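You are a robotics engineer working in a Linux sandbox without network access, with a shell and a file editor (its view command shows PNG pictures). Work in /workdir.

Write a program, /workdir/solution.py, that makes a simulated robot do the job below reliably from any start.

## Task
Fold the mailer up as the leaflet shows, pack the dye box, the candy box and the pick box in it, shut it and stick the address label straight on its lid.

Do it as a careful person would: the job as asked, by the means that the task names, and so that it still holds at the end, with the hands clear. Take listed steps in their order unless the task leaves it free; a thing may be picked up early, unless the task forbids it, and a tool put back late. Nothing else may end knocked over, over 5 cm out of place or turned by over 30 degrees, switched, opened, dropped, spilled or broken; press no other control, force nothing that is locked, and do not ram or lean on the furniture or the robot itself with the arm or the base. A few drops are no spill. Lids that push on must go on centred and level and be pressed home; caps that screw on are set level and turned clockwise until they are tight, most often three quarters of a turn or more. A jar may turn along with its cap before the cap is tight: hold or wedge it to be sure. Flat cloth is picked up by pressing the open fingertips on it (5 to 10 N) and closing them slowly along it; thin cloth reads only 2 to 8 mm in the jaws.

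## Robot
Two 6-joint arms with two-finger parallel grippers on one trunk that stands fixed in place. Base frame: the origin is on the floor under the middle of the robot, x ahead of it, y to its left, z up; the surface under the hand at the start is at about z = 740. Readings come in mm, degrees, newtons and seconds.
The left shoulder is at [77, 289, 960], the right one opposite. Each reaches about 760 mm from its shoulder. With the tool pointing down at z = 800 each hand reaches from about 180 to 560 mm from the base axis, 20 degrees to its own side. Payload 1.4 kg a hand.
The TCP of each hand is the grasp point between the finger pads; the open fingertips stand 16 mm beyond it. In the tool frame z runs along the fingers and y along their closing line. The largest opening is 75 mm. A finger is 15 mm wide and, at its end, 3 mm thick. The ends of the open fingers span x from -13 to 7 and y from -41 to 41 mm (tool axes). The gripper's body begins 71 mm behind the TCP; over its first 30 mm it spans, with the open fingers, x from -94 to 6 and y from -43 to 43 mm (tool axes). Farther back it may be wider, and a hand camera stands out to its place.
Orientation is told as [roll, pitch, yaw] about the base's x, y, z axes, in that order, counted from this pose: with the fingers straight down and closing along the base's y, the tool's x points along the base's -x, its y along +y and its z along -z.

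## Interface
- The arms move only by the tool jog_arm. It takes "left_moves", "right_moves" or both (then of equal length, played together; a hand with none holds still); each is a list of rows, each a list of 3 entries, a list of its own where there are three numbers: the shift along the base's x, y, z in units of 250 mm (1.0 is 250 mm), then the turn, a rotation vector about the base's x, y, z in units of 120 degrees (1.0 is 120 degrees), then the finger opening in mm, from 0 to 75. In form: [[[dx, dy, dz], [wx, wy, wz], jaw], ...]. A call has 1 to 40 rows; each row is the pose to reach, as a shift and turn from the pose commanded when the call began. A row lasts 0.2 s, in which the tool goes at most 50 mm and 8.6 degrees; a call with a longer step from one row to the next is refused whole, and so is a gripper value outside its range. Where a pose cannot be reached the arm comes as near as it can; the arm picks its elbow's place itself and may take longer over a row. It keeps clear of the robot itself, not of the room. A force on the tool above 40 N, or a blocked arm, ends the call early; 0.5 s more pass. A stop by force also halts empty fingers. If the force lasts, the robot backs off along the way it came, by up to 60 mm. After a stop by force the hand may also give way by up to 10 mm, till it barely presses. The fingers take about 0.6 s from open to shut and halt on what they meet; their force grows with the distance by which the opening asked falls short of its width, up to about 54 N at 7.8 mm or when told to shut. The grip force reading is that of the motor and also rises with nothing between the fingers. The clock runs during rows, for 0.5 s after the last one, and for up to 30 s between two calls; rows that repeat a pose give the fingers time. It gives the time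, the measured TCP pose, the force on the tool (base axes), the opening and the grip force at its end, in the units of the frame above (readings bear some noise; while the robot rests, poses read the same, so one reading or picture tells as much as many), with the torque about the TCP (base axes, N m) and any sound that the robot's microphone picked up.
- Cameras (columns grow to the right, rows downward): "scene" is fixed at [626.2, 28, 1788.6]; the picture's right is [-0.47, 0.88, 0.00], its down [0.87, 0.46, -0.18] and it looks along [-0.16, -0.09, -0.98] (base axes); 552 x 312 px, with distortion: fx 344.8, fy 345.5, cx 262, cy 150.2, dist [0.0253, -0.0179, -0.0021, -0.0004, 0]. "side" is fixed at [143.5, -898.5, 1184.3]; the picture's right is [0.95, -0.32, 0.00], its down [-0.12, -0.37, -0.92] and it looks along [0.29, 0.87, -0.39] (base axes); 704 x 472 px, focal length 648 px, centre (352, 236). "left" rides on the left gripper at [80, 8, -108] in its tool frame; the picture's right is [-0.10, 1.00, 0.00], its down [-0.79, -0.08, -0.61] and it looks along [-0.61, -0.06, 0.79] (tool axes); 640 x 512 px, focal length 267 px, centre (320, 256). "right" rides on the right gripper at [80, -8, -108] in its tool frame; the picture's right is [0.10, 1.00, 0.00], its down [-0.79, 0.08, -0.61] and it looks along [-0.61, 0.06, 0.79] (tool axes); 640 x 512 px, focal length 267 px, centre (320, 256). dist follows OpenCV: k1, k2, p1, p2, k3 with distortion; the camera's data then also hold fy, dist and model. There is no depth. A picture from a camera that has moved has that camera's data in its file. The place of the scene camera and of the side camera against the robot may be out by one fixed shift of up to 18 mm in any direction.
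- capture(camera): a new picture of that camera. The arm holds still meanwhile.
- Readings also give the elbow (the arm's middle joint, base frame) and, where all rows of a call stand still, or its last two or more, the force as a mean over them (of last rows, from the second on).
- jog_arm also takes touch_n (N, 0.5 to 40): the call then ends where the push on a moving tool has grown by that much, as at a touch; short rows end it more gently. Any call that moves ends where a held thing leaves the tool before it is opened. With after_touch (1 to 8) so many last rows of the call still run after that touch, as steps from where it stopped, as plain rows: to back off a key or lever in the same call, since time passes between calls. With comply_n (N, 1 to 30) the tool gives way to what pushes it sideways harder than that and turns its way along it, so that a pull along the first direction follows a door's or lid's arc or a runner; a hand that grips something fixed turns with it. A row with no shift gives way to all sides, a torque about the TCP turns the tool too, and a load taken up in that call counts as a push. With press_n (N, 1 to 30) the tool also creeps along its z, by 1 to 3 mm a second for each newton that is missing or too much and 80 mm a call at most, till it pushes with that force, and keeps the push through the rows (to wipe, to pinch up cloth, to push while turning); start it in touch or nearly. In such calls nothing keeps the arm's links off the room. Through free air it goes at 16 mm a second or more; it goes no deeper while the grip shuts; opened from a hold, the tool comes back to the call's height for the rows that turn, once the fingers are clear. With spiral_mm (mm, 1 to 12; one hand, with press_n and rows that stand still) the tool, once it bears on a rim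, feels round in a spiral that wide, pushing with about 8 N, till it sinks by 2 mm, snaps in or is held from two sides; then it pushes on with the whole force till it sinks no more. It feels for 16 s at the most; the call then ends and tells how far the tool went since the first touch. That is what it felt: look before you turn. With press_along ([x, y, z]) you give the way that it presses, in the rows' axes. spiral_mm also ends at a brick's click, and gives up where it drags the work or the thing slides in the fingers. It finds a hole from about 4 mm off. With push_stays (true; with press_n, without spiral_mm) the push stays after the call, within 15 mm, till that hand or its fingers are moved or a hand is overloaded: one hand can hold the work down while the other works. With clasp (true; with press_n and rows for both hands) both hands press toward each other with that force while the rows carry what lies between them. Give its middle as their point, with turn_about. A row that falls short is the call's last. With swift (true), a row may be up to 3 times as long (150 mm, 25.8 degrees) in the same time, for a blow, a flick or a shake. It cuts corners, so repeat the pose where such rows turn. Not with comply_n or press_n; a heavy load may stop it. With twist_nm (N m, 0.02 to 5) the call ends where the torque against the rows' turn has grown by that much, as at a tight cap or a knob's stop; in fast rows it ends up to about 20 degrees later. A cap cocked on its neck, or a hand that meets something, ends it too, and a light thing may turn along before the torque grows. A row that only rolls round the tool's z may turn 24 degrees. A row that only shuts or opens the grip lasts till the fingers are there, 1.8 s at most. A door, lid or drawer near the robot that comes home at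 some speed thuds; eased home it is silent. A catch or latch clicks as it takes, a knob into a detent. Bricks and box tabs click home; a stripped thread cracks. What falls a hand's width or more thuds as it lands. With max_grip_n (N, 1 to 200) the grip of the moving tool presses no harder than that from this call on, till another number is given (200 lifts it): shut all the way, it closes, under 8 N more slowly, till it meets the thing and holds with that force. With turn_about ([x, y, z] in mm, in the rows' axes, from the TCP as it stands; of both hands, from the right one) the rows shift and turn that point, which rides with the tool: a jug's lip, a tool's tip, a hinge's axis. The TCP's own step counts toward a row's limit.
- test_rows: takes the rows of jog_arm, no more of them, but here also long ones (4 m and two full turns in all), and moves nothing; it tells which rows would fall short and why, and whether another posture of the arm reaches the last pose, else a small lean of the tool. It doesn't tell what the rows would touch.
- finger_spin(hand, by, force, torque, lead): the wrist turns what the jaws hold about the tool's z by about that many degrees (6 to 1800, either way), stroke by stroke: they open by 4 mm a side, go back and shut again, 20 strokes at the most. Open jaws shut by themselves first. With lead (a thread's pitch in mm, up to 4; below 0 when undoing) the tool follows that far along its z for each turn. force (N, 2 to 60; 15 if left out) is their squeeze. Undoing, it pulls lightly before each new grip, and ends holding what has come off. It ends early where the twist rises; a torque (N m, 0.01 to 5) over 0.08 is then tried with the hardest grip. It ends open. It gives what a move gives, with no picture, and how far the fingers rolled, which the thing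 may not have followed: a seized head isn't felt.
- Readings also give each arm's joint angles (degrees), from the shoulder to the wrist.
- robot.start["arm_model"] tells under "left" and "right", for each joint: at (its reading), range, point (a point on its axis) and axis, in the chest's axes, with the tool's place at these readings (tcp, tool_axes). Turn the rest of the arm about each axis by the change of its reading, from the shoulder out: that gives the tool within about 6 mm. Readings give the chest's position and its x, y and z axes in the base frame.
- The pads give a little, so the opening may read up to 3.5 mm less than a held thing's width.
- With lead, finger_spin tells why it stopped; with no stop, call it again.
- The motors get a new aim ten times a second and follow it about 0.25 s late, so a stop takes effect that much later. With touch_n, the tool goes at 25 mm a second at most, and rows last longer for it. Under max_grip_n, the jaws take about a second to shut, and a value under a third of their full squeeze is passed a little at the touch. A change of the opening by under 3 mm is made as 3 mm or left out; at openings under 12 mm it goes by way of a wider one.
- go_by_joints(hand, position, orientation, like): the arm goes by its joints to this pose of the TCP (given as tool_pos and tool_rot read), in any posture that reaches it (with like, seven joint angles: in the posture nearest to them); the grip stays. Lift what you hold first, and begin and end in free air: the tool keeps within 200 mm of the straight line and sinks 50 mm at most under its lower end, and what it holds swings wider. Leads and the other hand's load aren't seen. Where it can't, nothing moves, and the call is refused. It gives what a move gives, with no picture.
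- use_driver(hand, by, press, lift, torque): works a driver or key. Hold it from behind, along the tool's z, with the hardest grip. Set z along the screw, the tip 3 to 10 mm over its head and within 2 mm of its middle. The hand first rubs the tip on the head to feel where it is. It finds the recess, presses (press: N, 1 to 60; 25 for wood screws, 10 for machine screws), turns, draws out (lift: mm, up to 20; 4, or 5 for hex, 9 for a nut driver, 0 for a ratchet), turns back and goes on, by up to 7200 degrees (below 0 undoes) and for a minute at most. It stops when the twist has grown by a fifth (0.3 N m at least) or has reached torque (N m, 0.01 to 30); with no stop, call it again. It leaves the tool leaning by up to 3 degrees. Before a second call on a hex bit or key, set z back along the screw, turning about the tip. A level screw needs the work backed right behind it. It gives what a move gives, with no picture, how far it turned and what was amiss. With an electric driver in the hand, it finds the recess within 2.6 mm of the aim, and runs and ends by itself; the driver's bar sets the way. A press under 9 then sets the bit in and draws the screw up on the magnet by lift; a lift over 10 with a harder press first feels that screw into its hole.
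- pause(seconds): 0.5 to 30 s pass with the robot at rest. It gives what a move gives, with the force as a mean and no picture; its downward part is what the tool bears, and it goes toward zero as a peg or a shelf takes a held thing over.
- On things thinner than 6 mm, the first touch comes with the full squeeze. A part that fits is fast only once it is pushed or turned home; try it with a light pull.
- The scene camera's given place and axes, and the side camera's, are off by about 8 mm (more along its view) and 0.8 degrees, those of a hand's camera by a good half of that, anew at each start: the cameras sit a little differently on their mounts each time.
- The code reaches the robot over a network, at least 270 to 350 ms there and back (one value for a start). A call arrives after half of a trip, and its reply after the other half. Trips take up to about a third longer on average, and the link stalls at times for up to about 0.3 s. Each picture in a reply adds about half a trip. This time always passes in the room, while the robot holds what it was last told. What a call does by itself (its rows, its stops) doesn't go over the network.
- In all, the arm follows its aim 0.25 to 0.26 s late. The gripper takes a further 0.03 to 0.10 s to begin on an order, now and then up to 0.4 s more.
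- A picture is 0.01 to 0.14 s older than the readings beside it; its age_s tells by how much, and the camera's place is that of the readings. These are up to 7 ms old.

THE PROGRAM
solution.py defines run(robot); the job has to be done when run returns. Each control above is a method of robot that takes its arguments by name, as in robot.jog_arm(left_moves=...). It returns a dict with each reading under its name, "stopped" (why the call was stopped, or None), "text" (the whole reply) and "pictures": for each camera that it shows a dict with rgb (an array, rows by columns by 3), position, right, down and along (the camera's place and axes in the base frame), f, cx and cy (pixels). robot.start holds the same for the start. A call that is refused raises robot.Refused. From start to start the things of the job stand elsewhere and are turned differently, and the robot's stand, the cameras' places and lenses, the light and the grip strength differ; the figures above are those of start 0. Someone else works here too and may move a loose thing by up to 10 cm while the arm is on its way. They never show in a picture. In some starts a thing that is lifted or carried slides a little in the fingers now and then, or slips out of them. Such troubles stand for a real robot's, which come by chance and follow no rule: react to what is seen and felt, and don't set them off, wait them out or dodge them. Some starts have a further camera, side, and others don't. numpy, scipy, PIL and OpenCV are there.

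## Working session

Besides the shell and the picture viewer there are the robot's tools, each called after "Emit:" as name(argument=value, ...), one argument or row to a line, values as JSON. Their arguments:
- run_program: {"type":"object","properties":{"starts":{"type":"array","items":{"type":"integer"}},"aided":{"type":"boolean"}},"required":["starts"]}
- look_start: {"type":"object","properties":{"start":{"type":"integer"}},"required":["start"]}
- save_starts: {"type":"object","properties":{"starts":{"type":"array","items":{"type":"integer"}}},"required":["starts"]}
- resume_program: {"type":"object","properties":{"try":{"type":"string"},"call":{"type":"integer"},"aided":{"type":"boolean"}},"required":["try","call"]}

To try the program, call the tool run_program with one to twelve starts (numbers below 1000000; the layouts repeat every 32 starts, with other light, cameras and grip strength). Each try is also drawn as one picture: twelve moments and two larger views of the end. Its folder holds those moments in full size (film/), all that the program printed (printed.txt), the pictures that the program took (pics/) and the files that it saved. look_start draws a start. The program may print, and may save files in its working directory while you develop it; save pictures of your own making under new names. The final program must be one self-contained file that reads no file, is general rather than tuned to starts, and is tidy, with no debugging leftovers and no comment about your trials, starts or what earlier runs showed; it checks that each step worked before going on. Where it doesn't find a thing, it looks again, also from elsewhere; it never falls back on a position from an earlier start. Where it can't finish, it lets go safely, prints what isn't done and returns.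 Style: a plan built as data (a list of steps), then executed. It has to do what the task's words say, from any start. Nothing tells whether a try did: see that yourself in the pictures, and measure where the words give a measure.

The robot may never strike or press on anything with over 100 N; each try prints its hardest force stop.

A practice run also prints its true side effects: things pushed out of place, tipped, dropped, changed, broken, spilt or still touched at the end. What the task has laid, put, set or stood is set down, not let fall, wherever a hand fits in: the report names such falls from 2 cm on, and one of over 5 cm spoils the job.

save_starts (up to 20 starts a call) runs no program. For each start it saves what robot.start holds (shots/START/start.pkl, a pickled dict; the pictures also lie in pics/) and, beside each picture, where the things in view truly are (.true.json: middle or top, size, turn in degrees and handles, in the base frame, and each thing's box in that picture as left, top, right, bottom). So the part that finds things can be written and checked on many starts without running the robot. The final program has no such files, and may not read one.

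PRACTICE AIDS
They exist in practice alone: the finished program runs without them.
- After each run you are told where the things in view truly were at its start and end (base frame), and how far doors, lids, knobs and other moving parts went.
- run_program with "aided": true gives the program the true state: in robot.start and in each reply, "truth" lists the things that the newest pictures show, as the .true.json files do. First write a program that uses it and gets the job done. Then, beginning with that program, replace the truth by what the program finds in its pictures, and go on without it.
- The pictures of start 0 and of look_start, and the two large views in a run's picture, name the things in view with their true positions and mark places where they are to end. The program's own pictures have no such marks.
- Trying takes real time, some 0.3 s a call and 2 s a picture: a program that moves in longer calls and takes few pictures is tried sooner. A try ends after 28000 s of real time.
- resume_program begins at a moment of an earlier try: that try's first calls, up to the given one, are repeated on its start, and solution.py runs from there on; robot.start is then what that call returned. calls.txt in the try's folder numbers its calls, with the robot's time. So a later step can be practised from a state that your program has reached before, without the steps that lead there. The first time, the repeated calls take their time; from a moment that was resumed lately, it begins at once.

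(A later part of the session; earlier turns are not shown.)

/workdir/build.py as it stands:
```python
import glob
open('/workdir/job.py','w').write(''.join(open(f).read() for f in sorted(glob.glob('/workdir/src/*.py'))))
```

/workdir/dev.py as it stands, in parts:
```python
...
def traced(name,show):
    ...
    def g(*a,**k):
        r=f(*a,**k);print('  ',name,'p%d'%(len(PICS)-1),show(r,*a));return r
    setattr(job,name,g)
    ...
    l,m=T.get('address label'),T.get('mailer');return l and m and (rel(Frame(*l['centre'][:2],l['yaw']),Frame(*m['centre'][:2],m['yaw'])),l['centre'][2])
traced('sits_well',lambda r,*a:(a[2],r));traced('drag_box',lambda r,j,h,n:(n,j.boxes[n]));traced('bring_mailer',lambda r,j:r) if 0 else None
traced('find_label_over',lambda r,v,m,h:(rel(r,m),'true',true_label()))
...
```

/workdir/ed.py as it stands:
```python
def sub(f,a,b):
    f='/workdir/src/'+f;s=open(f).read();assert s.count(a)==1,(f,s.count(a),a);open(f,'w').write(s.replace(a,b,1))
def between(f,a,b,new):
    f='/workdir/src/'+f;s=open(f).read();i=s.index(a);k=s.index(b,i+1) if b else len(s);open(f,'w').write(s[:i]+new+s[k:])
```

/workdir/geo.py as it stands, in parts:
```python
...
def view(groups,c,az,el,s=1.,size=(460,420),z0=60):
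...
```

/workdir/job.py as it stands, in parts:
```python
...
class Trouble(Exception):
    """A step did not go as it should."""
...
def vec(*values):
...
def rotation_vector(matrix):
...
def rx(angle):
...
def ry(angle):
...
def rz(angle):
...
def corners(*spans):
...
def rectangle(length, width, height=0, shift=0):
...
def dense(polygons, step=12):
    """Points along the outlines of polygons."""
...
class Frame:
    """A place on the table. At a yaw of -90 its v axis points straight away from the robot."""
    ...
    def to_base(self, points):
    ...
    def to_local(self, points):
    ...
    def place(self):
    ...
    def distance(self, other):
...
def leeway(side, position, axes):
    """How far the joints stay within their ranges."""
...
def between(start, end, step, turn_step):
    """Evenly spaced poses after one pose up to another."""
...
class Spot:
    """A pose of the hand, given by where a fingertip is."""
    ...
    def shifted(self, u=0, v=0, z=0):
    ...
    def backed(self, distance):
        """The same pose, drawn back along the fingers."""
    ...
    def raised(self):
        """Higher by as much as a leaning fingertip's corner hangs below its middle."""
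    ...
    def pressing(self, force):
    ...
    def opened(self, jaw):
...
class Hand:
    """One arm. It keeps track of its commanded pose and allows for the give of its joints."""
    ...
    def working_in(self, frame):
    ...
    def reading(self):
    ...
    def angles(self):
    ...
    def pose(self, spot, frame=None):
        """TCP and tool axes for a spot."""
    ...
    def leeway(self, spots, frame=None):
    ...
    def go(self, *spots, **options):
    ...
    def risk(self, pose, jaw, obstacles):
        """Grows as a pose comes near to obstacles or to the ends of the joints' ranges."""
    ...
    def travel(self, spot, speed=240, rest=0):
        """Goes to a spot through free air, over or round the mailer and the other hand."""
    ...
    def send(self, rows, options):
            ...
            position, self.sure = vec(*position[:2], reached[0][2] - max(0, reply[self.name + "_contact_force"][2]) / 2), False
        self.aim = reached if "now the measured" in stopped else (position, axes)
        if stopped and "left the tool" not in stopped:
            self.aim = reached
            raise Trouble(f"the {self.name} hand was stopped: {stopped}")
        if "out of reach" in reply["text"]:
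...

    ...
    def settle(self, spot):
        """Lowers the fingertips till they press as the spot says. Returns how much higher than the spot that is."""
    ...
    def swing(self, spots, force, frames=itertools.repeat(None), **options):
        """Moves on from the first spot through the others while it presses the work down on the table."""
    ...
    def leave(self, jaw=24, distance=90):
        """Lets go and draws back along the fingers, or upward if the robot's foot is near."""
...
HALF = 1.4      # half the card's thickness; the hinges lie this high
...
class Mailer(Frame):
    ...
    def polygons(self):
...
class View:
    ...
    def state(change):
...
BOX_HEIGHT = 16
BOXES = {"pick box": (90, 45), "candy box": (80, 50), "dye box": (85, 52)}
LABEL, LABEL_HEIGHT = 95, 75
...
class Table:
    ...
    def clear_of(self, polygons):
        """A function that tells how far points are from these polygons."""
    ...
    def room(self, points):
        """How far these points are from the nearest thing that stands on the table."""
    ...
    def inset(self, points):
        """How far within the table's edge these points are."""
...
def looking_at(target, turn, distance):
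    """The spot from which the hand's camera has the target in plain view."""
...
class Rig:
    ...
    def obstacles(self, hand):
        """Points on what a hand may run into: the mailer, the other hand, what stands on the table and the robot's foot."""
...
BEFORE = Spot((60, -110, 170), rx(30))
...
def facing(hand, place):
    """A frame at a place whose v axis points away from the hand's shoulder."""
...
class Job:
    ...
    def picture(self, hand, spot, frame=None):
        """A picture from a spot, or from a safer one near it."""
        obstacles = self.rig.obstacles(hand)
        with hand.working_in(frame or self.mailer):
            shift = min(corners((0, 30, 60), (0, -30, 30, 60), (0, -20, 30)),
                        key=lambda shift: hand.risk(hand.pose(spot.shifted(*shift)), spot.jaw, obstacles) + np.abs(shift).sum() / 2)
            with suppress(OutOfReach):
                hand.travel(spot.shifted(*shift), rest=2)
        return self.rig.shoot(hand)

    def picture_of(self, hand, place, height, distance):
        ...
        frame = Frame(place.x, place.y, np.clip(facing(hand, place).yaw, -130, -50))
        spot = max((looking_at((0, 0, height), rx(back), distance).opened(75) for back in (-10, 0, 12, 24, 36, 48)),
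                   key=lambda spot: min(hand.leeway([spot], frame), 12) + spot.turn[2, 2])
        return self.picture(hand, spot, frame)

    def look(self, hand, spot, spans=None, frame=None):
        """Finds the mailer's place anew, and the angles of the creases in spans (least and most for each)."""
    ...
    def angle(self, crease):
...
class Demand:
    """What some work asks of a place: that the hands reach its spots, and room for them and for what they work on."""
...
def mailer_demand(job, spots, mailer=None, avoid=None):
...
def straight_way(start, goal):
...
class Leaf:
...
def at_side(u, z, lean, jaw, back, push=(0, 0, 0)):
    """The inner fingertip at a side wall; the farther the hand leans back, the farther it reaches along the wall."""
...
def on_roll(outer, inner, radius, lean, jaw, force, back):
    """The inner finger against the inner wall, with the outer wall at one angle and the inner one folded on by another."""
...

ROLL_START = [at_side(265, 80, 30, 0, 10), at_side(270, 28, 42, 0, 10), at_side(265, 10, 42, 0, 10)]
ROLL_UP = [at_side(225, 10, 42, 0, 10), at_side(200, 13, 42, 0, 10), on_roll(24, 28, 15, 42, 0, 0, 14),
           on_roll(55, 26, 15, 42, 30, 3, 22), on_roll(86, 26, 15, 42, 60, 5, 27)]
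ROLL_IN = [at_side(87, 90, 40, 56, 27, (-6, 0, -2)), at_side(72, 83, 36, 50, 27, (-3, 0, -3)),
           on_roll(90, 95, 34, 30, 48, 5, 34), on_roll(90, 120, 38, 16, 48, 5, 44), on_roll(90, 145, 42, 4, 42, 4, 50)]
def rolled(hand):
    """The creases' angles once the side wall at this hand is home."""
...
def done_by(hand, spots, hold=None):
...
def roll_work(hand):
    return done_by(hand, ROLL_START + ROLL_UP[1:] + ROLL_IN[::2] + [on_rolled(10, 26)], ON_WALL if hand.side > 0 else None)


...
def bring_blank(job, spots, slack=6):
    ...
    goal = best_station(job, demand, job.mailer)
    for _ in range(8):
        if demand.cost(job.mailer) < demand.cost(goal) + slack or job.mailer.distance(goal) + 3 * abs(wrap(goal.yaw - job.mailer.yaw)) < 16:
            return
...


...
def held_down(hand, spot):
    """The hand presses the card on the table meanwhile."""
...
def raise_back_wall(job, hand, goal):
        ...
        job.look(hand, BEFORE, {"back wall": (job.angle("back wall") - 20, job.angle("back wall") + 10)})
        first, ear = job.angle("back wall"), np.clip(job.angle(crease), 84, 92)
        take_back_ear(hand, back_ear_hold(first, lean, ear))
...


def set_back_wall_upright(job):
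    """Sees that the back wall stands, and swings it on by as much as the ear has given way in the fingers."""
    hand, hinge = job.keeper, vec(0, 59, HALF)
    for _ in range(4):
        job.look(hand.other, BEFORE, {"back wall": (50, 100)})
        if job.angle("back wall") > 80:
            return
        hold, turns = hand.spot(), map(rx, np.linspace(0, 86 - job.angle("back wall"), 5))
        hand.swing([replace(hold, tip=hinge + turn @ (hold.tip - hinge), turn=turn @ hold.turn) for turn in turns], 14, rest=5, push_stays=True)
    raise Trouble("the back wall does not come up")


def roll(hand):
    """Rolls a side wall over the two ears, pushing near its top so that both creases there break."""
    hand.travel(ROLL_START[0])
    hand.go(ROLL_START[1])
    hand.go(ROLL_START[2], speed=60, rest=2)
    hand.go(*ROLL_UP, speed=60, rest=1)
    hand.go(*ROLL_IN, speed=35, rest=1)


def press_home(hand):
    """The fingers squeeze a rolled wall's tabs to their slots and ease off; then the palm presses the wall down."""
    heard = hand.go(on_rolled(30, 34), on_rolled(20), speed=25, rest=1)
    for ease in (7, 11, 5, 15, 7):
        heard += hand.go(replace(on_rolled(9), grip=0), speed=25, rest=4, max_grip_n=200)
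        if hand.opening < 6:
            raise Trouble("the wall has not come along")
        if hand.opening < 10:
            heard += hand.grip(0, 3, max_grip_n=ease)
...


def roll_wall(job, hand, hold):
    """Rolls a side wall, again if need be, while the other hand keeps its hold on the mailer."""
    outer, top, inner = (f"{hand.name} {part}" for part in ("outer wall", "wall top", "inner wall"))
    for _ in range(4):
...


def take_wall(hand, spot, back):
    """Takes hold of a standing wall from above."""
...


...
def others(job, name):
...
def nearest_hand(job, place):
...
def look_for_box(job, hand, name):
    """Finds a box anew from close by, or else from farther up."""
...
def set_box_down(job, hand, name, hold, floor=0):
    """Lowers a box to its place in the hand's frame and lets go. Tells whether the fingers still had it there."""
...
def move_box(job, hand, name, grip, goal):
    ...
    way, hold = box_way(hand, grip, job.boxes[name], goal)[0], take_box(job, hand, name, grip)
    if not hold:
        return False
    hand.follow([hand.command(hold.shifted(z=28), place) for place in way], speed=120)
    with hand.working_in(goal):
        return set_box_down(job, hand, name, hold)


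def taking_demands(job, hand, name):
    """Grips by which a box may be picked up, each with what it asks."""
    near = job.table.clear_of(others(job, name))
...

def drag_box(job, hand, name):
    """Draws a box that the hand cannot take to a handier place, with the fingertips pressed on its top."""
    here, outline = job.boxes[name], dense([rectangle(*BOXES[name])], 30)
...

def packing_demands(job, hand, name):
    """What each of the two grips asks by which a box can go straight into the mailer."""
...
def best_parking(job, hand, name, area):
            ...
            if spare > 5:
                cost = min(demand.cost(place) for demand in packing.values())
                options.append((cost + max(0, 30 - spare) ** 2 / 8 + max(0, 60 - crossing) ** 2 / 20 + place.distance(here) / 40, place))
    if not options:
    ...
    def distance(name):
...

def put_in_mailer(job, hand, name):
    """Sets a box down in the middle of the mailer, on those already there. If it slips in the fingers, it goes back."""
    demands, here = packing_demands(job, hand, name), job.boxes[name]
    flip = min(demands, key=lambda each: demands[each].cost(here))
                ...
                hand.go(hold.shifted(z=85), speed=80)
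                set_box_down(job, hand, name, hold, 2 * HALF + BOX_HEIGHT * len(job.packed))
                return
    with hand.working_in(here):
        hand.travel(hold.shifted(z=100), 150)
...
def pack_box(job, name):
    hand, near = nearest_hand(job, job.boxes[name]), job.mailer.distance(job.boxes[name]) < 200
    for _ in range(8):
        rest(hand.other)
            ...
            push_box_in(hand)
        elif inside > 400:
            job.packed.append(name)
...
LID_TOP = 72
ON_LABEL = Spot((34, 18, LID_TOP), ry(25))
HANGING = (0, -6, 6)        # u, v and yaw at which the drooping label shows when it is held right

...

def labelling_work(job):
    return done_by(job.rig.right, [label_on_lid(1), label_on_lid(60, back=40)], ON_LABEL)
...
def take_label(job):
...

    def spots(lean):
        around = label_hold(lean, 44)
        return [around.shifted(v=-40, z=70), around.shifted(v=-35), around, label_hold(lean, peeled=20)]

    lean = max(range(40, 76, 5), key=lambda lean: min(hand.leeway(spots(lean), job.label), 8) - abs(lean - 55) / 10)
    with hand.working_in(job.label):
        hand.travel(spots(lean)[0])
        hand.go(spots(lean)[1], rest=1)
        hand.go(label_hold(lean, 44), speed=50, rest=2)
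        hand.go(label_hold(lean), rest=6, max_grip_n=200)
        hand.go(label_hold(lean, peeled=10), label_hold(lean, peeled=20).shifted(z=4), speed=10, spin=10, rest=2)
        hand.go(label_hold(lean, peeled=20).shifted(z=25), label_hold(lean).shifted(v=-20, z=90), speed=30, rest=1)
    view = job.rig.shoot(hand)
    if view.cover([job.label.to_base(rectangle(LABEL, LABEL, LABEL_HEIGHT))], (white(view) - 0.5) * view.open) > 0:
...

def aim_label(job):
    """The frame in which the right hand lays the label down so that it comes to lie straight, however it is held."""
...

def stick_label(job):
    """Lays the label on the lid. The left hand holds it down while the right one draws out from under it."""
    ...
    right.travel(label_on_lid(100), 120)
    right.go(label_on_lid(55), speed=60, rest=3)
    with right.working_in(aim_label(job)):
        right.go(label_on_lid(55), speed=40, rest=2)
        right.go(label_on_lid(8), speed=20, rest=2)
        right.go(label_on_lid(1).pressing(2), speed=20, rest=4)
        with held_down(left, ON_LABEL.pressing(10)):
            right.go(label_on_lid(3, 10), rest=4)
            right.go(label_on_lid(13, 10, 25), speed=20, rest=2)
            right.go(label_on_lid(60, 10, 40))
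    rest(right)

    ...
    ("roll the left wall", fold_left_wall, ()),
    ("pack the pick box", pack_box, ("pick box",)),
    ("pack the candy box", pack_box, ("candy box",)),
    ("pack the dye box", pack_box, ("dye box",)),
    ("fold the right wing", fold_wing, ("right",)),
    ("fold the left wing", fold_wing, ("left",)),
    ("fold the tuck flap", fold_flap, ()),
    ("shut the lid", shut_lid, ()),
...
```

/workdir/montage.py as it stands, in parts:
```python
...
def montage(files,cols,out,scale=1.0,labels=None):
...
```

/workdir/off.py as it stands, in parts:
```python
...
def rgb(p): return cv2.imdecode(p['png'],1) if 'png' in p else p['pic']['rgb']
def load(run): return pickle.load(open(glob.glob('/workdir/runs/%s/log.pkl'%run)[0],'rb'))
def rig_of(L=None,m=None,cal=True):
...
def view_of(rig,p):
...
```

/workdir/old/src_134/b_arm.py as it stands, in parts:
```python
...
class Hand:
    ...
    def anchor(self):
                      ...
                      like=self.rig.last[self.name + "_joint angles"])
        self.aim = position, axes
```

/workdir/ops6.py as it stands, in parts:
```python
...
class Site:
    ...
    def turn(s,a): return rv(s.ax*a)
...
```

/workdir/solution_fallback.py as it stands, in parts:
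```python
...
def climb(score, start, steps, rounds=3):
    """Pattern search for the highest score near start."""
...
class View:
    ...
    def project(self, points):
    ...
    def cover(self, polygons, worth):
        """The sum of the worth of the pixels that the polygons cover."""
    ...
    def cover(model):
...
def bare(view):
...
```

```bash
cd /workdir; cat > e1.py <<'E'
from ed import *
sub('b_arm.py','''        self.aim = reached if "now the measured" in stopped else (position, axes)
        if stopped and "left the tool" not in stopped:
            self.aim = reached
            raise''','''        self.aim = position, axes
        for hand in self.rig.hands if stopped else ():
            hand.aim, hand.sure = hand.reading(), False
        if stopped and "left the tool" not in stopped:
            raise''')
between('i_fold.py','def set_back_wall_upright','def press_home','''def set_back_wall_upright(job):
    """Sees that the back wall stands just short of upright, so that the side walls pass it, and swings it there if not."""
    hand, hinge = job.keeper, vec(0, 59, HALF)
    for _ in range(4):
        job.look(hand.other, BEFORE, {"back wall": (50, 100)})
        if 80 < job.angle("back wall") < 88:
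            return
        hold, turns = hand.spot(), map(rx, np.linspace(0, 85 - job.angle("back wall"), 5))
        hand.swing([replace(hold, tip=hinge + turn @ (hold.tip - hinge), turn=turn @ hold.turn) for turn in turns], 12, rest=5, push_stays=True)
    if job.angle("back wall") < 76:
        raise Trouble("the back wall does not come up")


def roll(job, hand):
    """Rolls a side wall over the two ears, pushing near its top so that both creases there break."""
    def cost(shift):
        return mailer_demand(job, done_by(hand, [spot.shifted(v=shift) for spot in ROLL_START])).cost(job.mailer) + abs(shift) / 2

    shift = min((0, -10, -20, 15, 30), key=cost)
    above, beside, low, under = (spot.shifted(v=shift) for spot in ROLL_START)
    hand.travel(above)
    hand.go(beside)
    hand.go(low, speed=60, rest=2)
    hand.go(under, *ROLL_UP, speed=60, rest=1)
    job.mailer.angles.update({f"{hand.name} {part}": angle for part, angle in zip(WALL_PARTS, (50, 35, 70))})
    hand.go(*ROLL_IN, speed=35, rest=1)


''')
between('i_fold.py','''    outer, top, inner = (f"{hand.name} {part}"''','def take_wall','''    for attempt in range(4):
        hold()
        job.look(hand, BEFORE.shifted(70), {f"{hand.name} {part}": (0, 95) for part in WALL_PARTS if attempt})
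        try:
            roll(job, hand)
            press_home(hand)
            job.mailer.angles.update(rolled(hand))
            return
        except Trouble as trouble:
            print(f"While rolling the {hand.name} wall: {trouble}")
        hand.leave(40, 85)
    raise Trouble(f"the {hand.name} wall does not click home")


''')
sub('h_fold.py','''ROLL_START = [at_side(265, 80, 30, 0, 10), at_side(270, 28, 42, 0, 10), at_side(265, 10, 42, 0, 10)]
ROLL_UP = [at_side(225, 10, 42, 0, 10), at_side(200, 13, 42, 0, 10), on_roll(24, 28, 15, 42, 0, 0, 14),
           on_roll(55''','''WALL_PARTS = ("outer wall", "wall top", "inner wall")
ROLL_START = [at_side(u, z, lean, 0, 10) for u, z, lean in ((265, 80, 30), (270, 28, 42), (265, 10, 42), (225, 10, 42))]
ROLL_UP = [at_side(200, 13, 42, 0, 10), on_roll(24, 28, 15, 42, 0, 0, 14),
           on_roll(55''')
sub('h_fold.py','ROLL_START + ROLL_UP[1:] + ROLL_IN[::2]','ROLL_START + ROLL_UP + ROLL_IN[::2]')
sub('i_fold.py','''        first, ear = job.angle("back wall"), np.clip''','''        first, ear = job.angle("back wall"), np.clip''')
between('f_survey.py','''        spot = max((looking_at((0, 0, height), rx(back), distance)''','''        return self.picture(hand, spot, frame)''','''        obstacles = self.rig.obstacles(hand)

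        def cost(spot, farther):
            return hand.risk(hand.pose(spot, frame), 75, obstacles) / 100 - min(hand.leeway([spot], frame), 12) - spot.turn[2, 2] + farther / 40

        spot, _ = min(((looking_at((0, 0, height), rx(back), distance + farther).opened(75), farther)
                       for back in (-10, 0, 12, 24, 36, 48) for farther in (0, 80)), key=lambda choice: cost(*choice))
''')
between('j_pack.py','def drag_box','def packing_demands','''def drag_box(job, hand, name, from_behind):
    """Draws a box that the hand cannot take to a handier place, with the fingertips pressed on its top or set behind it."""
    here, outline = job.boxes[name], dense([rectangle(*BOXES[name])], 30)
    demands = [demand for _, demand in taking_demands(job, hand, name)]
    near, card = job.table.clear_of(others(job, name)), job.table.clear_of(job.mailer.polygons())

    def cost(goal):
        swept = np.vstack([place.to_base(outline) for place in straight_way(here, goal)])
        tight = np.maximum(0, (12 - near(swept).min(), 12 - job.table.room(swept).min(), -job.table.inset(swept).min(), -card(swept).min() / 2))
        return min(demand.cost(goal) for demand in demands) + 10 * tight.sum() + goal.distance(here) / 5

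    goal = min((Frame(here.x + x, here.y + y, here.yaw) for x, y in corners(range(-135, 136, 30), range(-135, 136, 30))), key=cost)
    frame = facing(hand, here)
    shift = frame.to_local(goal.origin) @ hand.mirror
    to_rim = 1 / np.abs(2 * here.to_local(goal.origin)[:2] / BOXES[name]).max()
    behind = -shift * (to_rim + 14 / np.linalg.norm(shift)) + (0, 0, 7)

    def effort(spot):
        work = done_by(hand, [spot, spot.shifted(*shift), spot.shifted(z=40)])
        return Demand(job, work, outline, outline, near).cost(frame) + 6 * (3 - np.trace(spot.turn)) - 30 * (spot.tip[2] < BOX_HEIGHT)

    spot = min((Spot(tip, rx(lean) @ rz(yaw), 20 * (yaw == 0)).raised() for tip in [(0, 0, BOX_HEIGHT + 1), behind][:1 + from_behind]
                for yaw in (0, 45, -45, 90, -90) for lean in range(-30, 41 + abs(yaw) // 6, 5)), key=effort)
    with hand.working_in(frame):
        hand.travel(spot.shifted(z=70))
        hand.go(spot.shifted(z=14), rest=1)
        if spot.tip[2] > BOX_HEIGHT:
            spot = spot.pressing(7).shifted(z=hand.settle(spot.pressing(7)))
        hand.go(spot, spot.shifted(*shift), speed=40, rest=1)
        hand.go(spot.pressing(0).shifted(*shift).shifted(z=70), speed=80)
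    job.boxes[name] = goal


''')
sub('j_pack.py','''    for _ in range(8):
        look_for_box(job, hand, name)''','''    for attempt in range(8):
        look_for_box(job, hand, name)''')
sub('j_pack.py','drag_box(job, hand, name)\n    raise','drag_box(job, hand, name, attempt % 2)\n    raise')
sub('j_pack.py','''                cost = min(demand.cost(place) for demand in packing.values())
''','''                cost = min(demand.cost(place) for demand in packing.values()) + max(0, math.hypot(x - 60, abs(y) - 300) - 520) ** 2 / 150
''')
sub('j_pack.py','''    """Sets a box down in the middle of the mailer, on those already there. If it slips in the fingers, it goes back."""''',
'''    """Sets a box down in the mailer, on those already there, or back if it slips. Tells whether it came to the mailer."""''')
sub('j_pack.py','''    if not hold:
        return
    with hand.working_in(here):''','''    if not hold:
        return False
    with hand.working_in(here):''')
sub('j_pack.py','''                set_box_down(job, hand, name, hold, 2 * HALF + BOX_HEIGHT * len(job.packed))
                return
''','''                return set_box_down(job, hand, name, hold, 2 * HALF + BOX_HEIGHT * len(job.packed))
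''')
sub('j_pack.py','''        set_box_down(job, hand, name, hold)


def look_into''','''        set_box_down(job, hand, name, hold)
    return False


def look_into''')
sub('j_pack.py','''    hand, near = nearest_hand(job, job.boxes[name]), job.mailer.distance(job.boxes[name]) < 200
''','''    hand, near, placed = nearest_hand(job, job.boxes[name]), job.mailer.distance(job.boxes[name]) < 200, False
''')
sub('j_pack.py','elif inside > 400:','elif placed or inside > 400:')
sub('j_pack.py','''            put_in_mailer(job, hand, name)
            near = True
''','''            near, placed = True, put_in_mailer(job, hand, name)
''')
between('l_label.py','HANGING = ','def labelling_work','''LABEL_BEND = vec(34, -16, LABEL_HEIGHT)     # where the label leaves the feeder, at the fingers
FREE_END, OVERLAP = 31.7, 13                # how far it stands out from there, and how much of that the fingers take


def under_label(lean, angle, jaw):
    """The lower finger under the label's free edge, which it has bent up by an angle; in the label's frame."""
    return Spot(LABEL_BEND + rx(-angle) @ (0, -FREE_END, 0), rx(lean) @ rz(90), jaw, finger=-1).backed(-OVERLAP)


def label_hold(lean, peeled=0):
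    """The fingers shut on the label's free end, with the label peeled up sideways by an angle."""
    hold, pivot = under_label(lean, 90 - lean, 0), vec(16, 0, LABEL_HEIGHT)
    return replace(hold, tip=pivot + ry(-peeled) @ (hold.tip - pivot), turn=ry(-peeled) @ hold.turn)


def label_on_lid(above, jaw=0, back=0):
    """The same hold, with the label over the middle of the lid."""
    return Spot((34, -12 - back, LID_TOP + above), rx(68) @ rz(90), jaw).backed(FREE_END - OVERLAP)


''')
between('l_label.py','''    def spots(lean):''','''        hand.go(label_hold(lean, peeled=10)''','''    def spots(lean):
        around = under_label(lean, -16, 42)
        return [around.shifted(v=-40, z=80), around.shifted(v=-35), around, label_hold(lean, peeled=20)]

    lean = max(range(40, 76, 5), key=lambda lean: min(hand.leeway(spots(lean), job.label), 8) - abs(lean - 55) / 10)
    above, before, around, _ = spots(lean)
    with hand.working_in(job.label):
        hand.travel(above)
        hand.go(before, rest=1)
        hand.go(around, speed=50, rest=2)
        hand.go(*[under_label(lean, angle, 42) for angle in np.linspace(-16, 90 - lean, 8)], speed=25, rest=1)
        hand.go(*[under_label(lean, 90 - lean, jaw) for jaw in np.linspace(42, 0, 10)], rest=5, max_grip_n=200)
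''')
between('l_label.py','def aim_label','def stick_label','')
sub('l_label.py','''    right.go(label_on_lid(55), speed=60, rest=3)
    with right.working_in(aim_label(job)):
        right.go(label_on_lid(55), speed=40, rest=2)
        right.go(label_on_lid(8), speed=20, rest=2)
        right.go(label_on_lid(1).pressing(2), speed=20, rest=4)
        with held_down(left, ON_LABEL.pressing(10)):
            right.go(label_on_lid(3, 10), rest=4)
            right.go(label_on_lid(13, 10, 25), speed=20, rest=2)
            right.go(label_on_lid(60, 10, 40))
''','''    right.go(label_on_lid(55), speed=60, rest=3)
    right.go(label_on_lid(8), speed=20, rest=2)
    right.go(label_on_lid(1).pressing(2), speed=20, rest=4)
    with held_down(left, ON_LABEL.pressing(10)):
        right.go(label_on_lid(3, 10), rest=4)
        right.go(label_on_lid(13, 10, 25), speed=20, rest=2)
        right.go(label_on_lid(60, 10, 40))
''')
E
python3 e1.py && python3 build.py && sed -i "s/traced('drag_box',lambda r,j,h,n:(n,j.boxes\[n\]))/traced('drag_box',lambda r,j,h,n,b:(n,b,'%.0f,%.0f'%(j.boxes[n].x,j.boxes[n].y)))/; s/traced('sits_well',lambda r,\*a:(a\[2\],r))/traced('sits_well',lambda r,*a:'' if r[0] else (a[2],float(r[1])))/" dev.py && python3 - <<'E'
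import re
s=open('/workdir/dev.py').read()
s=s.replace("r=f(*a,**k);print('  ',name,'p%d'%(len(PICS)-1),show(r,*a));return r","r=f(*a,**k);t=show(r,*a)\n        if t: print('  ',name,'p%d'%(len(PICS)-1),t)\n        return r")
open('/workdir/dev.py','w').write(s)
E
cat dry.py | head -40; cat > t.py <<'E'
from off import *
import job
for run in ('135_start2','135_start9','135_start19'):
    print(run,[l.strip() for l in open('runs/%s/printed.txt'%run) if 'sits_well' in l and 'False' in l])
E
python3 t.py
```

```text
"""dry run with an ideal robot: reach, clearances, call counts (development only)"""
from off import *
import io,contextlib
class Ideal:
    class Refused(Exception): pass
    def __init__(s,read): s.start=s.r={k:v for k,v in read.items() if k not in('pictures','truth')};s.r['time']=0;s.n=0;s.job=None;s.log=[];s.width=2.2;s.quiet=False
    def put(s,h,p,R,jaw):
        s.r=dict(s.r);s.r[h+'_tool_pos']=list(p);s.r[h+'_tool_rot']=list(Rotation.from_matrix(R@LEVEL).as_euler('xyz',degrees=True));s.r[h+'_opening']=jaw;s.r['stopped']=None;s.r['text']='';s.r['heard']='' if s.quiet else 'click, click'
    def jog_arm(s,**k):
        s.n+=1
        for hand in s.job.rig.hands:
            rows=k.get(hand.name+'_moves')
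            if not rows: continue
            p0,R0=hand.aim;where=[f.name for f in __import__('traceback').extract_stack() if f.filename.endswith('job.py') and f.name not in('send','call','follow','go','perform')]
            s.quiet=False
            g,l=arm_solids(hand.other);other=np.vstack([*g,dense(g[-3:],30)]);card=s.job.mailer.surface();prev=(vec(0,0,0),UPRIGHT)
            for d,w,jaw in rows:
                d,W=vec(*d)*250,rotation(vec(*w)*120);p,R=p0+d,W@R0
                if np.linalg.norm(d-prev[0])>50.01 or np.linalg.norm(rotation_vector(W@prev[1].T))>8.6: s.log.append(('STEP',where[-2:],-99))
                prev=d,W;s.r['time']+=.2
                q=inverse(hand.side,p,R);pt,Rt,_=hand.calibration.true_pose(q)
                if leeway(hand.side,p,R)<1.01: s.log.append(('reach '+hand.name[0],where[-2:],leeway(hand.side,p,R)))
                for tag,pts,lim in (('other',other,25),('clutter',s.job.rig.clutter,8),('card',card,10 if where[-1]=='travel' else -99),('slab',SLABP,8)):
                    x=gap(pts,hand.side,pt,Rt,jaw) if len(pts) else 99
                    if x<lim: s.log.append((tag+' '+hand.name[0],where[-2:],x))
                x=wgap(dense(s.job.mailer.polygons(),10),hand.side,pt,Rt)
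                if x<15: s.log.append(('WRIST '+hand.name[0],where[-2:],x))
            if set(where)&{'move_box','put_in_mailer'}: width=s.box
            else: width=9 if 'press_home' in where else 2.2
            s.put(hand.name,p,R,max(jaw,width) if jaw==0 else jaw);s.r[hand.name+'_contact_force']=[0,0,0]
        s.r['time']+=.9;return s.r
    def go_by_joints(s,**k): s.n+=1;return s.r
    def pause(s,seconds): s.r['time']+=seconds;return s.r
def wgap(points,side,position,axes):
    wrist=position-axes@WRIST;out=np.cross(axes[:,2],(300*side-wrist[1],wrist[0]-60,0));out/=np.linalg.norm(out)
    l=(points-wrist)@out;r=np.linalg.norm(points-wrist-l[:,None]*out,axis=1)
    return clearance(np.abs(l-52)-52,r-34)
SLABP=corners((166,140,110),range(-450,451,25),(855,))
job.Rig.shoot=lambda s,h=None:(setattr(s.robot,'n',s.robot.n+1),V())[1]
class V:
135_start2 ["sits_well p84 ('dye box', (np.False_, np.float64(-15.0)))", "sits_well p94 ('dye box', (np.False_, np.float64(-15.0)))", "sits_well p99 ('dye box', (np.False_, np.float64(-15.0)))"]
135_start9 ["sits_well p81 ('candy box', (np.False_, np.float64(15.0)))"]
135_start19 ["sits_well p81 ('candy box', (np.False_, np.float64(-15.0)))"]
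```

```bash
cd /workdir; (timeout 500 python3 dry.py 27 > v/dry27.txt 2>&1 &) ; cat > t.py <<'E'
from off import *
ims=[]
for run,i in (('135_start2',84),('135_start2',94),('135_start9',81),('135_start19',81),('135_start19',89),('135_start19',95)):
    L=load(run);p=L['pics'][i];print(run,i,p['cam'],p['read'][p['cam']+'_opening'],[(t['name'],t['centre'],t['yaw']) for t in p['truth'] if 'box' in t['name'] and t['centre'][2]>790], rig_of(L).__class__ and vec(*p['read'][p['cam']+'_tool_pos']))
    ims.append(rgb(p)[100:400,170:470,::-1].copy())
montage(ims,3,'v/a.png',1.2,list('abcdef'))
E
python3 t.py
```

```text
135_start2 84 left 50.8 [('dye box', [379.0, -96.0, 864.0], -11.0)] [372.  -85.6 874.3]
135_start2 94 left 50.8 [('dye box', [380.0, -89.0, 865.0], -10.0)] [370.6 -78.9 874.4]
135_start9 81 left 49.7 [('candy box', [399.0, -90.0, 864.0], -8.0)] [ 380.3 -101.2  881.6]
135_start19 81 left 49.5 [('candy box', [352.0, -31.0, 863.0], 180.0)] [343.3 -33.8 874.8]
135_start19 89 left 49.2 [('candy box', [350.0, -35.0, 861.0], 179.0)] [341.2 -37.3 876.4]
135_start19 95 left 50.7 [('dye box', [346.0, -32.0, 862.0], 0.0)] [336.3 -34.9 876.9]
```

View /workdir/v/a.png

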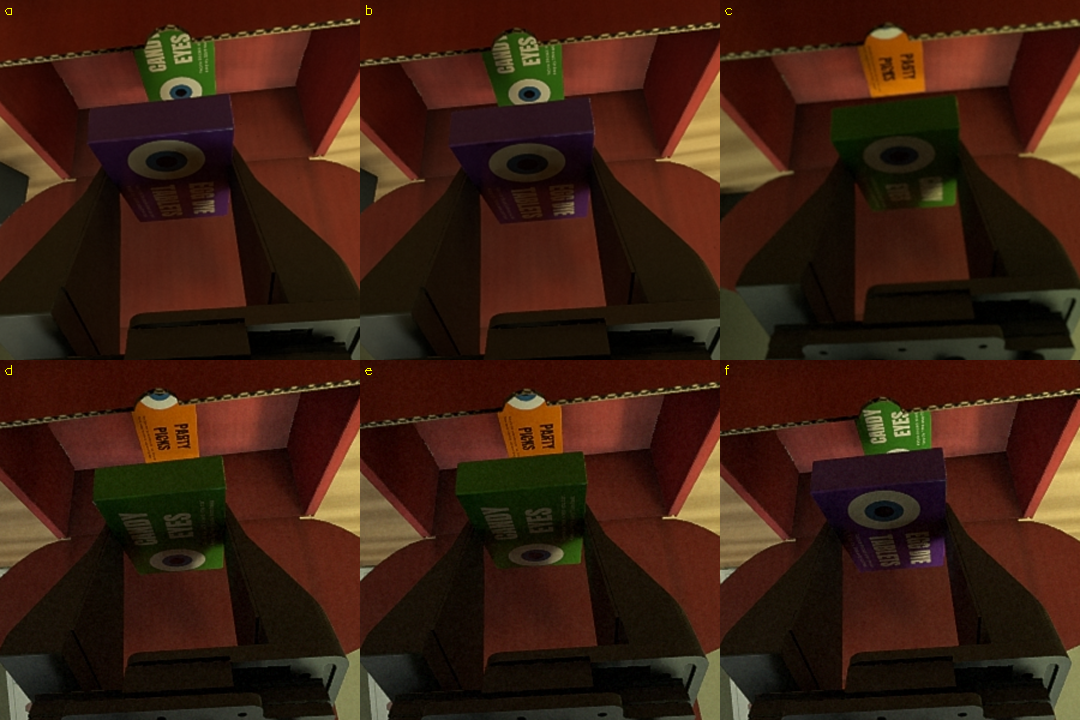

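```bash
cd /workdir; cat > t.py <<'E'
from off import *
for run in sorted(glob.glob('runs/13[45]_start*')):
    run=run[5:]
    try: L=load(run)
    except Exception: continue
    ms={m['n']:m for m in L['moves']};rig=rig_of(L);out=''
    for i,p in enumerate(L['pics']):
        m=ms.get(p['n']-1)
        if not m or p['cam'] not in('left','right'): continue
        w=[x.split(':')[0] for x in m['where']]
        if 'put_in_mailer' in w and 'travel' in w and 'take_box' not in w and p['read'][p['cam']+'_opening']>30:
            t=[t for t in p['truth'] if 'box' in t['name'] and t['centre'][2]>815]
            if not t: continue
            name=t[0]['name'];view=view_of(rig,p);hand=getattr(rig,p['cam']);hand.frame=Frame(0,0,0);hold=packing_grip(name,0)
            worth = np.where(box_colour(view, name), view.open, -view.open * bare(view))
            def score(values):
                points = held_box(hand, name, hold, *values)
                return view.cover([points[cv2.convexHull(view.project(points).astype(np.float32), returnPoints=False).ravel()]], worth)
            best,top=climb(score, max(corners(range(-32, 33, 8), range(-75, 76, 15)), key=score), (4, 8))
            near=max(map(score,corners((-6,-3,0,3,6),(-8,0,8))))
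            out+=' %s%d(%.0f,%.0f)%.2f'%(name[0],i,*best,near/top)
    print(run,out)
E
python3 t.py; cat v/dry27.txt | cut -c1-250
```

```text
134_start49 
134_start50 
134_start52 
134_start53 
134_start54 
134_start55 
134_start56 
134_start57 
134_start58 
134_start61 
134_start62 
134_start63 
135_start0  p80(-3,0)1.00
135_start15 
135_start19  p75(-2,-2)0.97 c81(9,-15)1.00 c89(1,-2)0.98 d95(-1,-2)0.97
135_start2  p72(-4,0)0.96 c78(15,-15)1.02 d84(8,-15)1.07 d94(-8,0)1.07 d99(-7,0)1.08 d104(-2,0)0.97
135_start20  p73(0,0)1.00 c82(11,-15)1.03 d88(-1,0)0.98
135_start27 
135_start28  p76(-1,0)0.97 c82(7,-15)1.00 d88(-1,-2)0.95
135_start29  p76(0,0)1.00 c83(0,-4)1.01 d95(-2,0)0.95
135_start3  p72(0,0)1.00
135_start5  p72(-2,0)0.99
135_start6  p74(0,0)1.00 c85(4,-6)1.00 d91(2,-2)0.92
135_start9  p72(2,0)0.97 c81(6,-15)1.01 c86(-6,-2)1.00 d92(-1,-2)0.98
```

```bash
cd /workdir; sed -i "s#out+=' %s%d(%.0f,%.0f)%.2f'%(name\[0\],i,\*best,near/top)#out+=' '+name[0]+str([round(float(max(score(o+c) for c in corners((-4,0,4),(-6,0,6)))/near),2) for o in vec((12,0),(-12,0),(20,0),(-20,0),(0,25),(0,-25),(0,45),(0,-45))])#; s/13\[45\]_start\*/135_start[26]/" t.py; python3 t.py; cat v/dry27.txt | cut -c1-250
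```

```text
135_start2  p[0.28, 0.77, -0.57, 0.21, 0.16, 0.39, -0.17, 0.07] c[0.91, 0.38, 0.51, 0.04, 0.49, 0.55, 0.22, 0.1] d[0.43, 0.74, -0.21, 0.08, 0.19, 0.56, -0.16, 0.07] d[0.24, 0.93, -0.44, 0.32, 0.07, 0.79, -0.2, 0.26] d[0.28, 0.91, -0.36, 0.29, 0.08, 0.78, -0.19, 0.22] d[0.58, 0.6, 0.01, 0.05, 0.36, 0.46, 0.04, 0.01]
135_start6  p[0.56, 0.46, -0.25, -0.03, 0.45, 0.34, 0.25, -0.19] c[0.89, 0.47, 0.47, 0.14, 0.59, 0.58, 0.37, 0.16] d[0.8, 0.43, 0.21, -0.02, 0.61, 0.24, 0.37, -0.12]
```

```bash
cd /workdir; cat > e1.py <<'E'
from ed import *
between('j_pack.py','''    slid, swung = climb(score''','def move_box','''    (_, swung), top = climb(score, max(corners(range(-32, 33, 8), range(-75, 76, 15)), key=score), (4, 8))
    return max(map(score, corners(range(-6, 7, 3), (-8, 0, 8)))) > 0.8 * top, swung


''')
E
python3 e1.py; sleep 45; cat v/dry27.txt | cut -c1-250; python3 build.py
```

```text
== 27 calls 590 time 1160 cpu 58
  6 M334,-68,-96 slab l crease_front_wall 7
  14 M340,-26,-92 slab r roll_wall/roll 2
  15 M400,-94,-102 slab r fold_left_wall/take_wall -9; slab r take_wall/pinch -6; WRIST l fold_left_wall/grip 14; WRIST l fold_left_wall 11; slab r fold_left_wall/carry -5; card l rest/travel 8
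  17 M400,-94,-102 WRIST l set_box_down/miss 12; WRIST l put_in_mailer/set_box_down 12
  18 M400,-94,-102 WRIST l set_box_down/miss 12; WRIST l put_in_mailer/set_box_down 11; WRIST l set_box_down/grip 11
  19 M400,-94,-102 WRIST l held_by_front/take_wall 14; WRIST l take_wall/pinch 14
  21 M400,-94,-102 WRIST l held_by_front/take_wall 14; WRIST l take_wall/pinch 14; WRIST l release_wall/grip 11
  22 M400,-94,-102 other l shut_lid/tuck_in 21
  23 M400,-94,-102 clutter r take_label -0
  24 M400,-94,-102 other r stick_label 12
```

```bash
cd /workdir; cat > e1.py <<'E'
from ed import *
sub('z_plan.py','''    ("pack the pick box", pack_box, ("pick box",)),
    ("pack the candy box", pack_box, ("candy box",)),
    ("pack the dye box", pack_box, ("dye box",)),
''','''    ("pack the dye box", pack_box, ("dye box",)),
    ("pack the candy box", pack_box, ("candy box",)),
    ("pack the pick box", pack_box, ("pick box",)),
''')
E
python3 e1.py; python3 build.py; cat > t.py <<'E'
from off import *
j=state('135_start0',17);h=j.rig.left
class H:
    pass
calls=[]
import job
job.Hand.travel=lambda s,sp,*a,**k:print('travel',sp.tip,rotation_vector(sp.turn),sp.jaw,'lee %.0f'%s.leeway([sp]))
job.Hand.go=lambda s,*sp,**k:print('  go',[x.tip for x in sp],'lee %.0f'%s.leeway(sp))
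job.Hand.settle=lambda s,sp:0
for place in ((745,258,33),(726,162,-21),(650,111,-82),(660,240,10)):
  for b in (0,1):
    j.boxes['candy box']=Frame(*place);t=time.time();drag_box(j,h,'candy box',b);print(j.boxes['candy box'],time.time()-t)
E
python3 t.py; cat solution.py
```

```text
travel [ 0.  0. 90.] [ 42.6  17.7 -42.6] 0 lee 4
  go [array([ 0.,  0., 34.])] lee 12
  go [array([ 0.,  0., 20.]), array([-19.6, -73.9,  20. ])] lee 12
  go [array([-19.6, -73.9,  90. ])] lee 55
Frame(x=np.float64(670.0), y=np.float64(243.0), yaw=33) 1.1048686504364014
travel [ 0.  0. 90.] [ 42.6  17.7 -42.6] 0 lee 4
  go [array([ 0.,  0., 34.])] lee 12
  go [array([ 0.,  0., 20.]), array([-19.6, -73.9,  20. ])] lee 12
  go [array([-19.6, -73.9,  90. ])] lee 55
Frame(x=np.float64(670.0), y=np.float64(243.0), yaw=33) 1.1796009540557861
travel [ 0.  0. 90.] [ 42.6  17.7 -42.6] 0 lee 13
  go [array([ 0.,  0., 34.])] lee 19
  go [array([ 0.,  0., 20.]), array([-23.8, -41. ,  20. ])] lee 19
  go [array([-23.8, -41. ,  90. ])] lee 43
Frame(x=np.float64(681.0), y=np.float64(147.0), yaw=-21) 1.106121301651001
travel [26.8 46.1 77. ] [ 42.9  42.9 -82.4] 0 lee 20
  go [array([26.8, 46.1, 21. ])] lee 17
  go [array([26.8, 46.1,  7. ]), array([3. , 5.1, 7. ])] lee 16
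  go [array([ 3. ,  5.1, 77. ])] lee 31
Frame(x=np.float64(681.0), y=np.float64(147.0), yaw=-21) 1.1645920276641846
travel [ 0.   0.  90.4] [35.  0.  0.] 20 lee 21
  go [array([ 0. ,  0. , 34.4])] lee 28
  go [array([ 0. ,  0. , 20.4]), array([-28. , -38.3,  20.4])] lee 29
  go [array([-28. , -38.3,  90.4])] lee 44
Frame(x=np.float64(605.0), y=np.float64(96.0), yaw=-82) 1.1068947315216064
travel [23.3 31.8 80.9] [40.  0.  0.] 20 lee 12
  go [array([23.3, 31.8, 24.9])] lee 19
  go [array([23.3, 31.8, 10.9]), array([-4.7, -6.5, 10.9])] lee 20
  go [array([-4.7, -6.5, 80.9])] lee 41
Frame(x=np.float64(605.0), y=np.float64(96.0), yaw=-82) 1.1680467128753662
travel [ 0.  0. 90.] [30.  0.  0.] 20 lee 15
  go [array([ 0.,  0., 34.])] lee 24
  go [array([ 0.,  0., 20.]), array([-16.4, -13.4,  20. ])] lee 25
  go [array([-16.4, -13.4,  90. ])] lee 26
Frame(x=np.float64(645.0), y=np.float64(225.0), yaw=10) 1.1096522808074951
travel [44.6 36.5 79.4] [ 33.2  13.7 -43.6] 0 lee 8
  go [array([44.6, 36.5, 23.4])] lee 17
  go [array([44.6, 36.5,  9.4]), array([28.2, 23. ,  9.4])] lee 17
  go [array([28.2, 23. , 79.4])] lee 24
Frame(x=np.float64(645.0), y=np.float64(225.0), yaw=10) 1.1777303218841553
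import sys; sys.path.insert(0,'/workdir')
import dev
def run(robot): dev.main(robot,override=False,attempts=2)
```

```bash
cd /workdir; cat > e1.py <<'E'
from ed import *
sub('j_pack.py','''    shift = frame.to_local(goal.origin) @ hand.mirror
    to_rim = 1 / np.abs(2 * here.to_local(goal.origin)[:2] / BOXES[name]).max()
    behind = -shift * (to_rim + 14 / np.linalg.norm(shift)) + (0, 0, 7)
''','''    way = frame.to_local(goal.origin) @ hand.mirror / goal.distance(here)
    rim = goal.distance(here) / np.abs(2 * here.to_local(goal.origin)[:2] / BOXES[name]).max()
    shift, behind = way * (goal.distance(here) + 14 * from_behind), vec(0, 0, 7) - way * (rim + 14)
''')
E
python3 e1.py; python3 build.py; python3 t.py | tail -5; mkdir -p old/src_136; cp src/*.py old/src_136/
```

```text
travel [44.6 36.5 79.4] [ 33.2  13.7 -43.6] 0 lee 8
  go [array([44.6, 36.5, 23.4])] lee 17
  go [array([44.6, 36.5,  9.4]), array([17.3, 14.2,  9.4])] lee 17
  go [array([17.3, 14.2, 79.4])] lee 31
Frame(x=np.float64(645.0), y=np.float64(225.0), yaw=10) 1.0310828685760498
```

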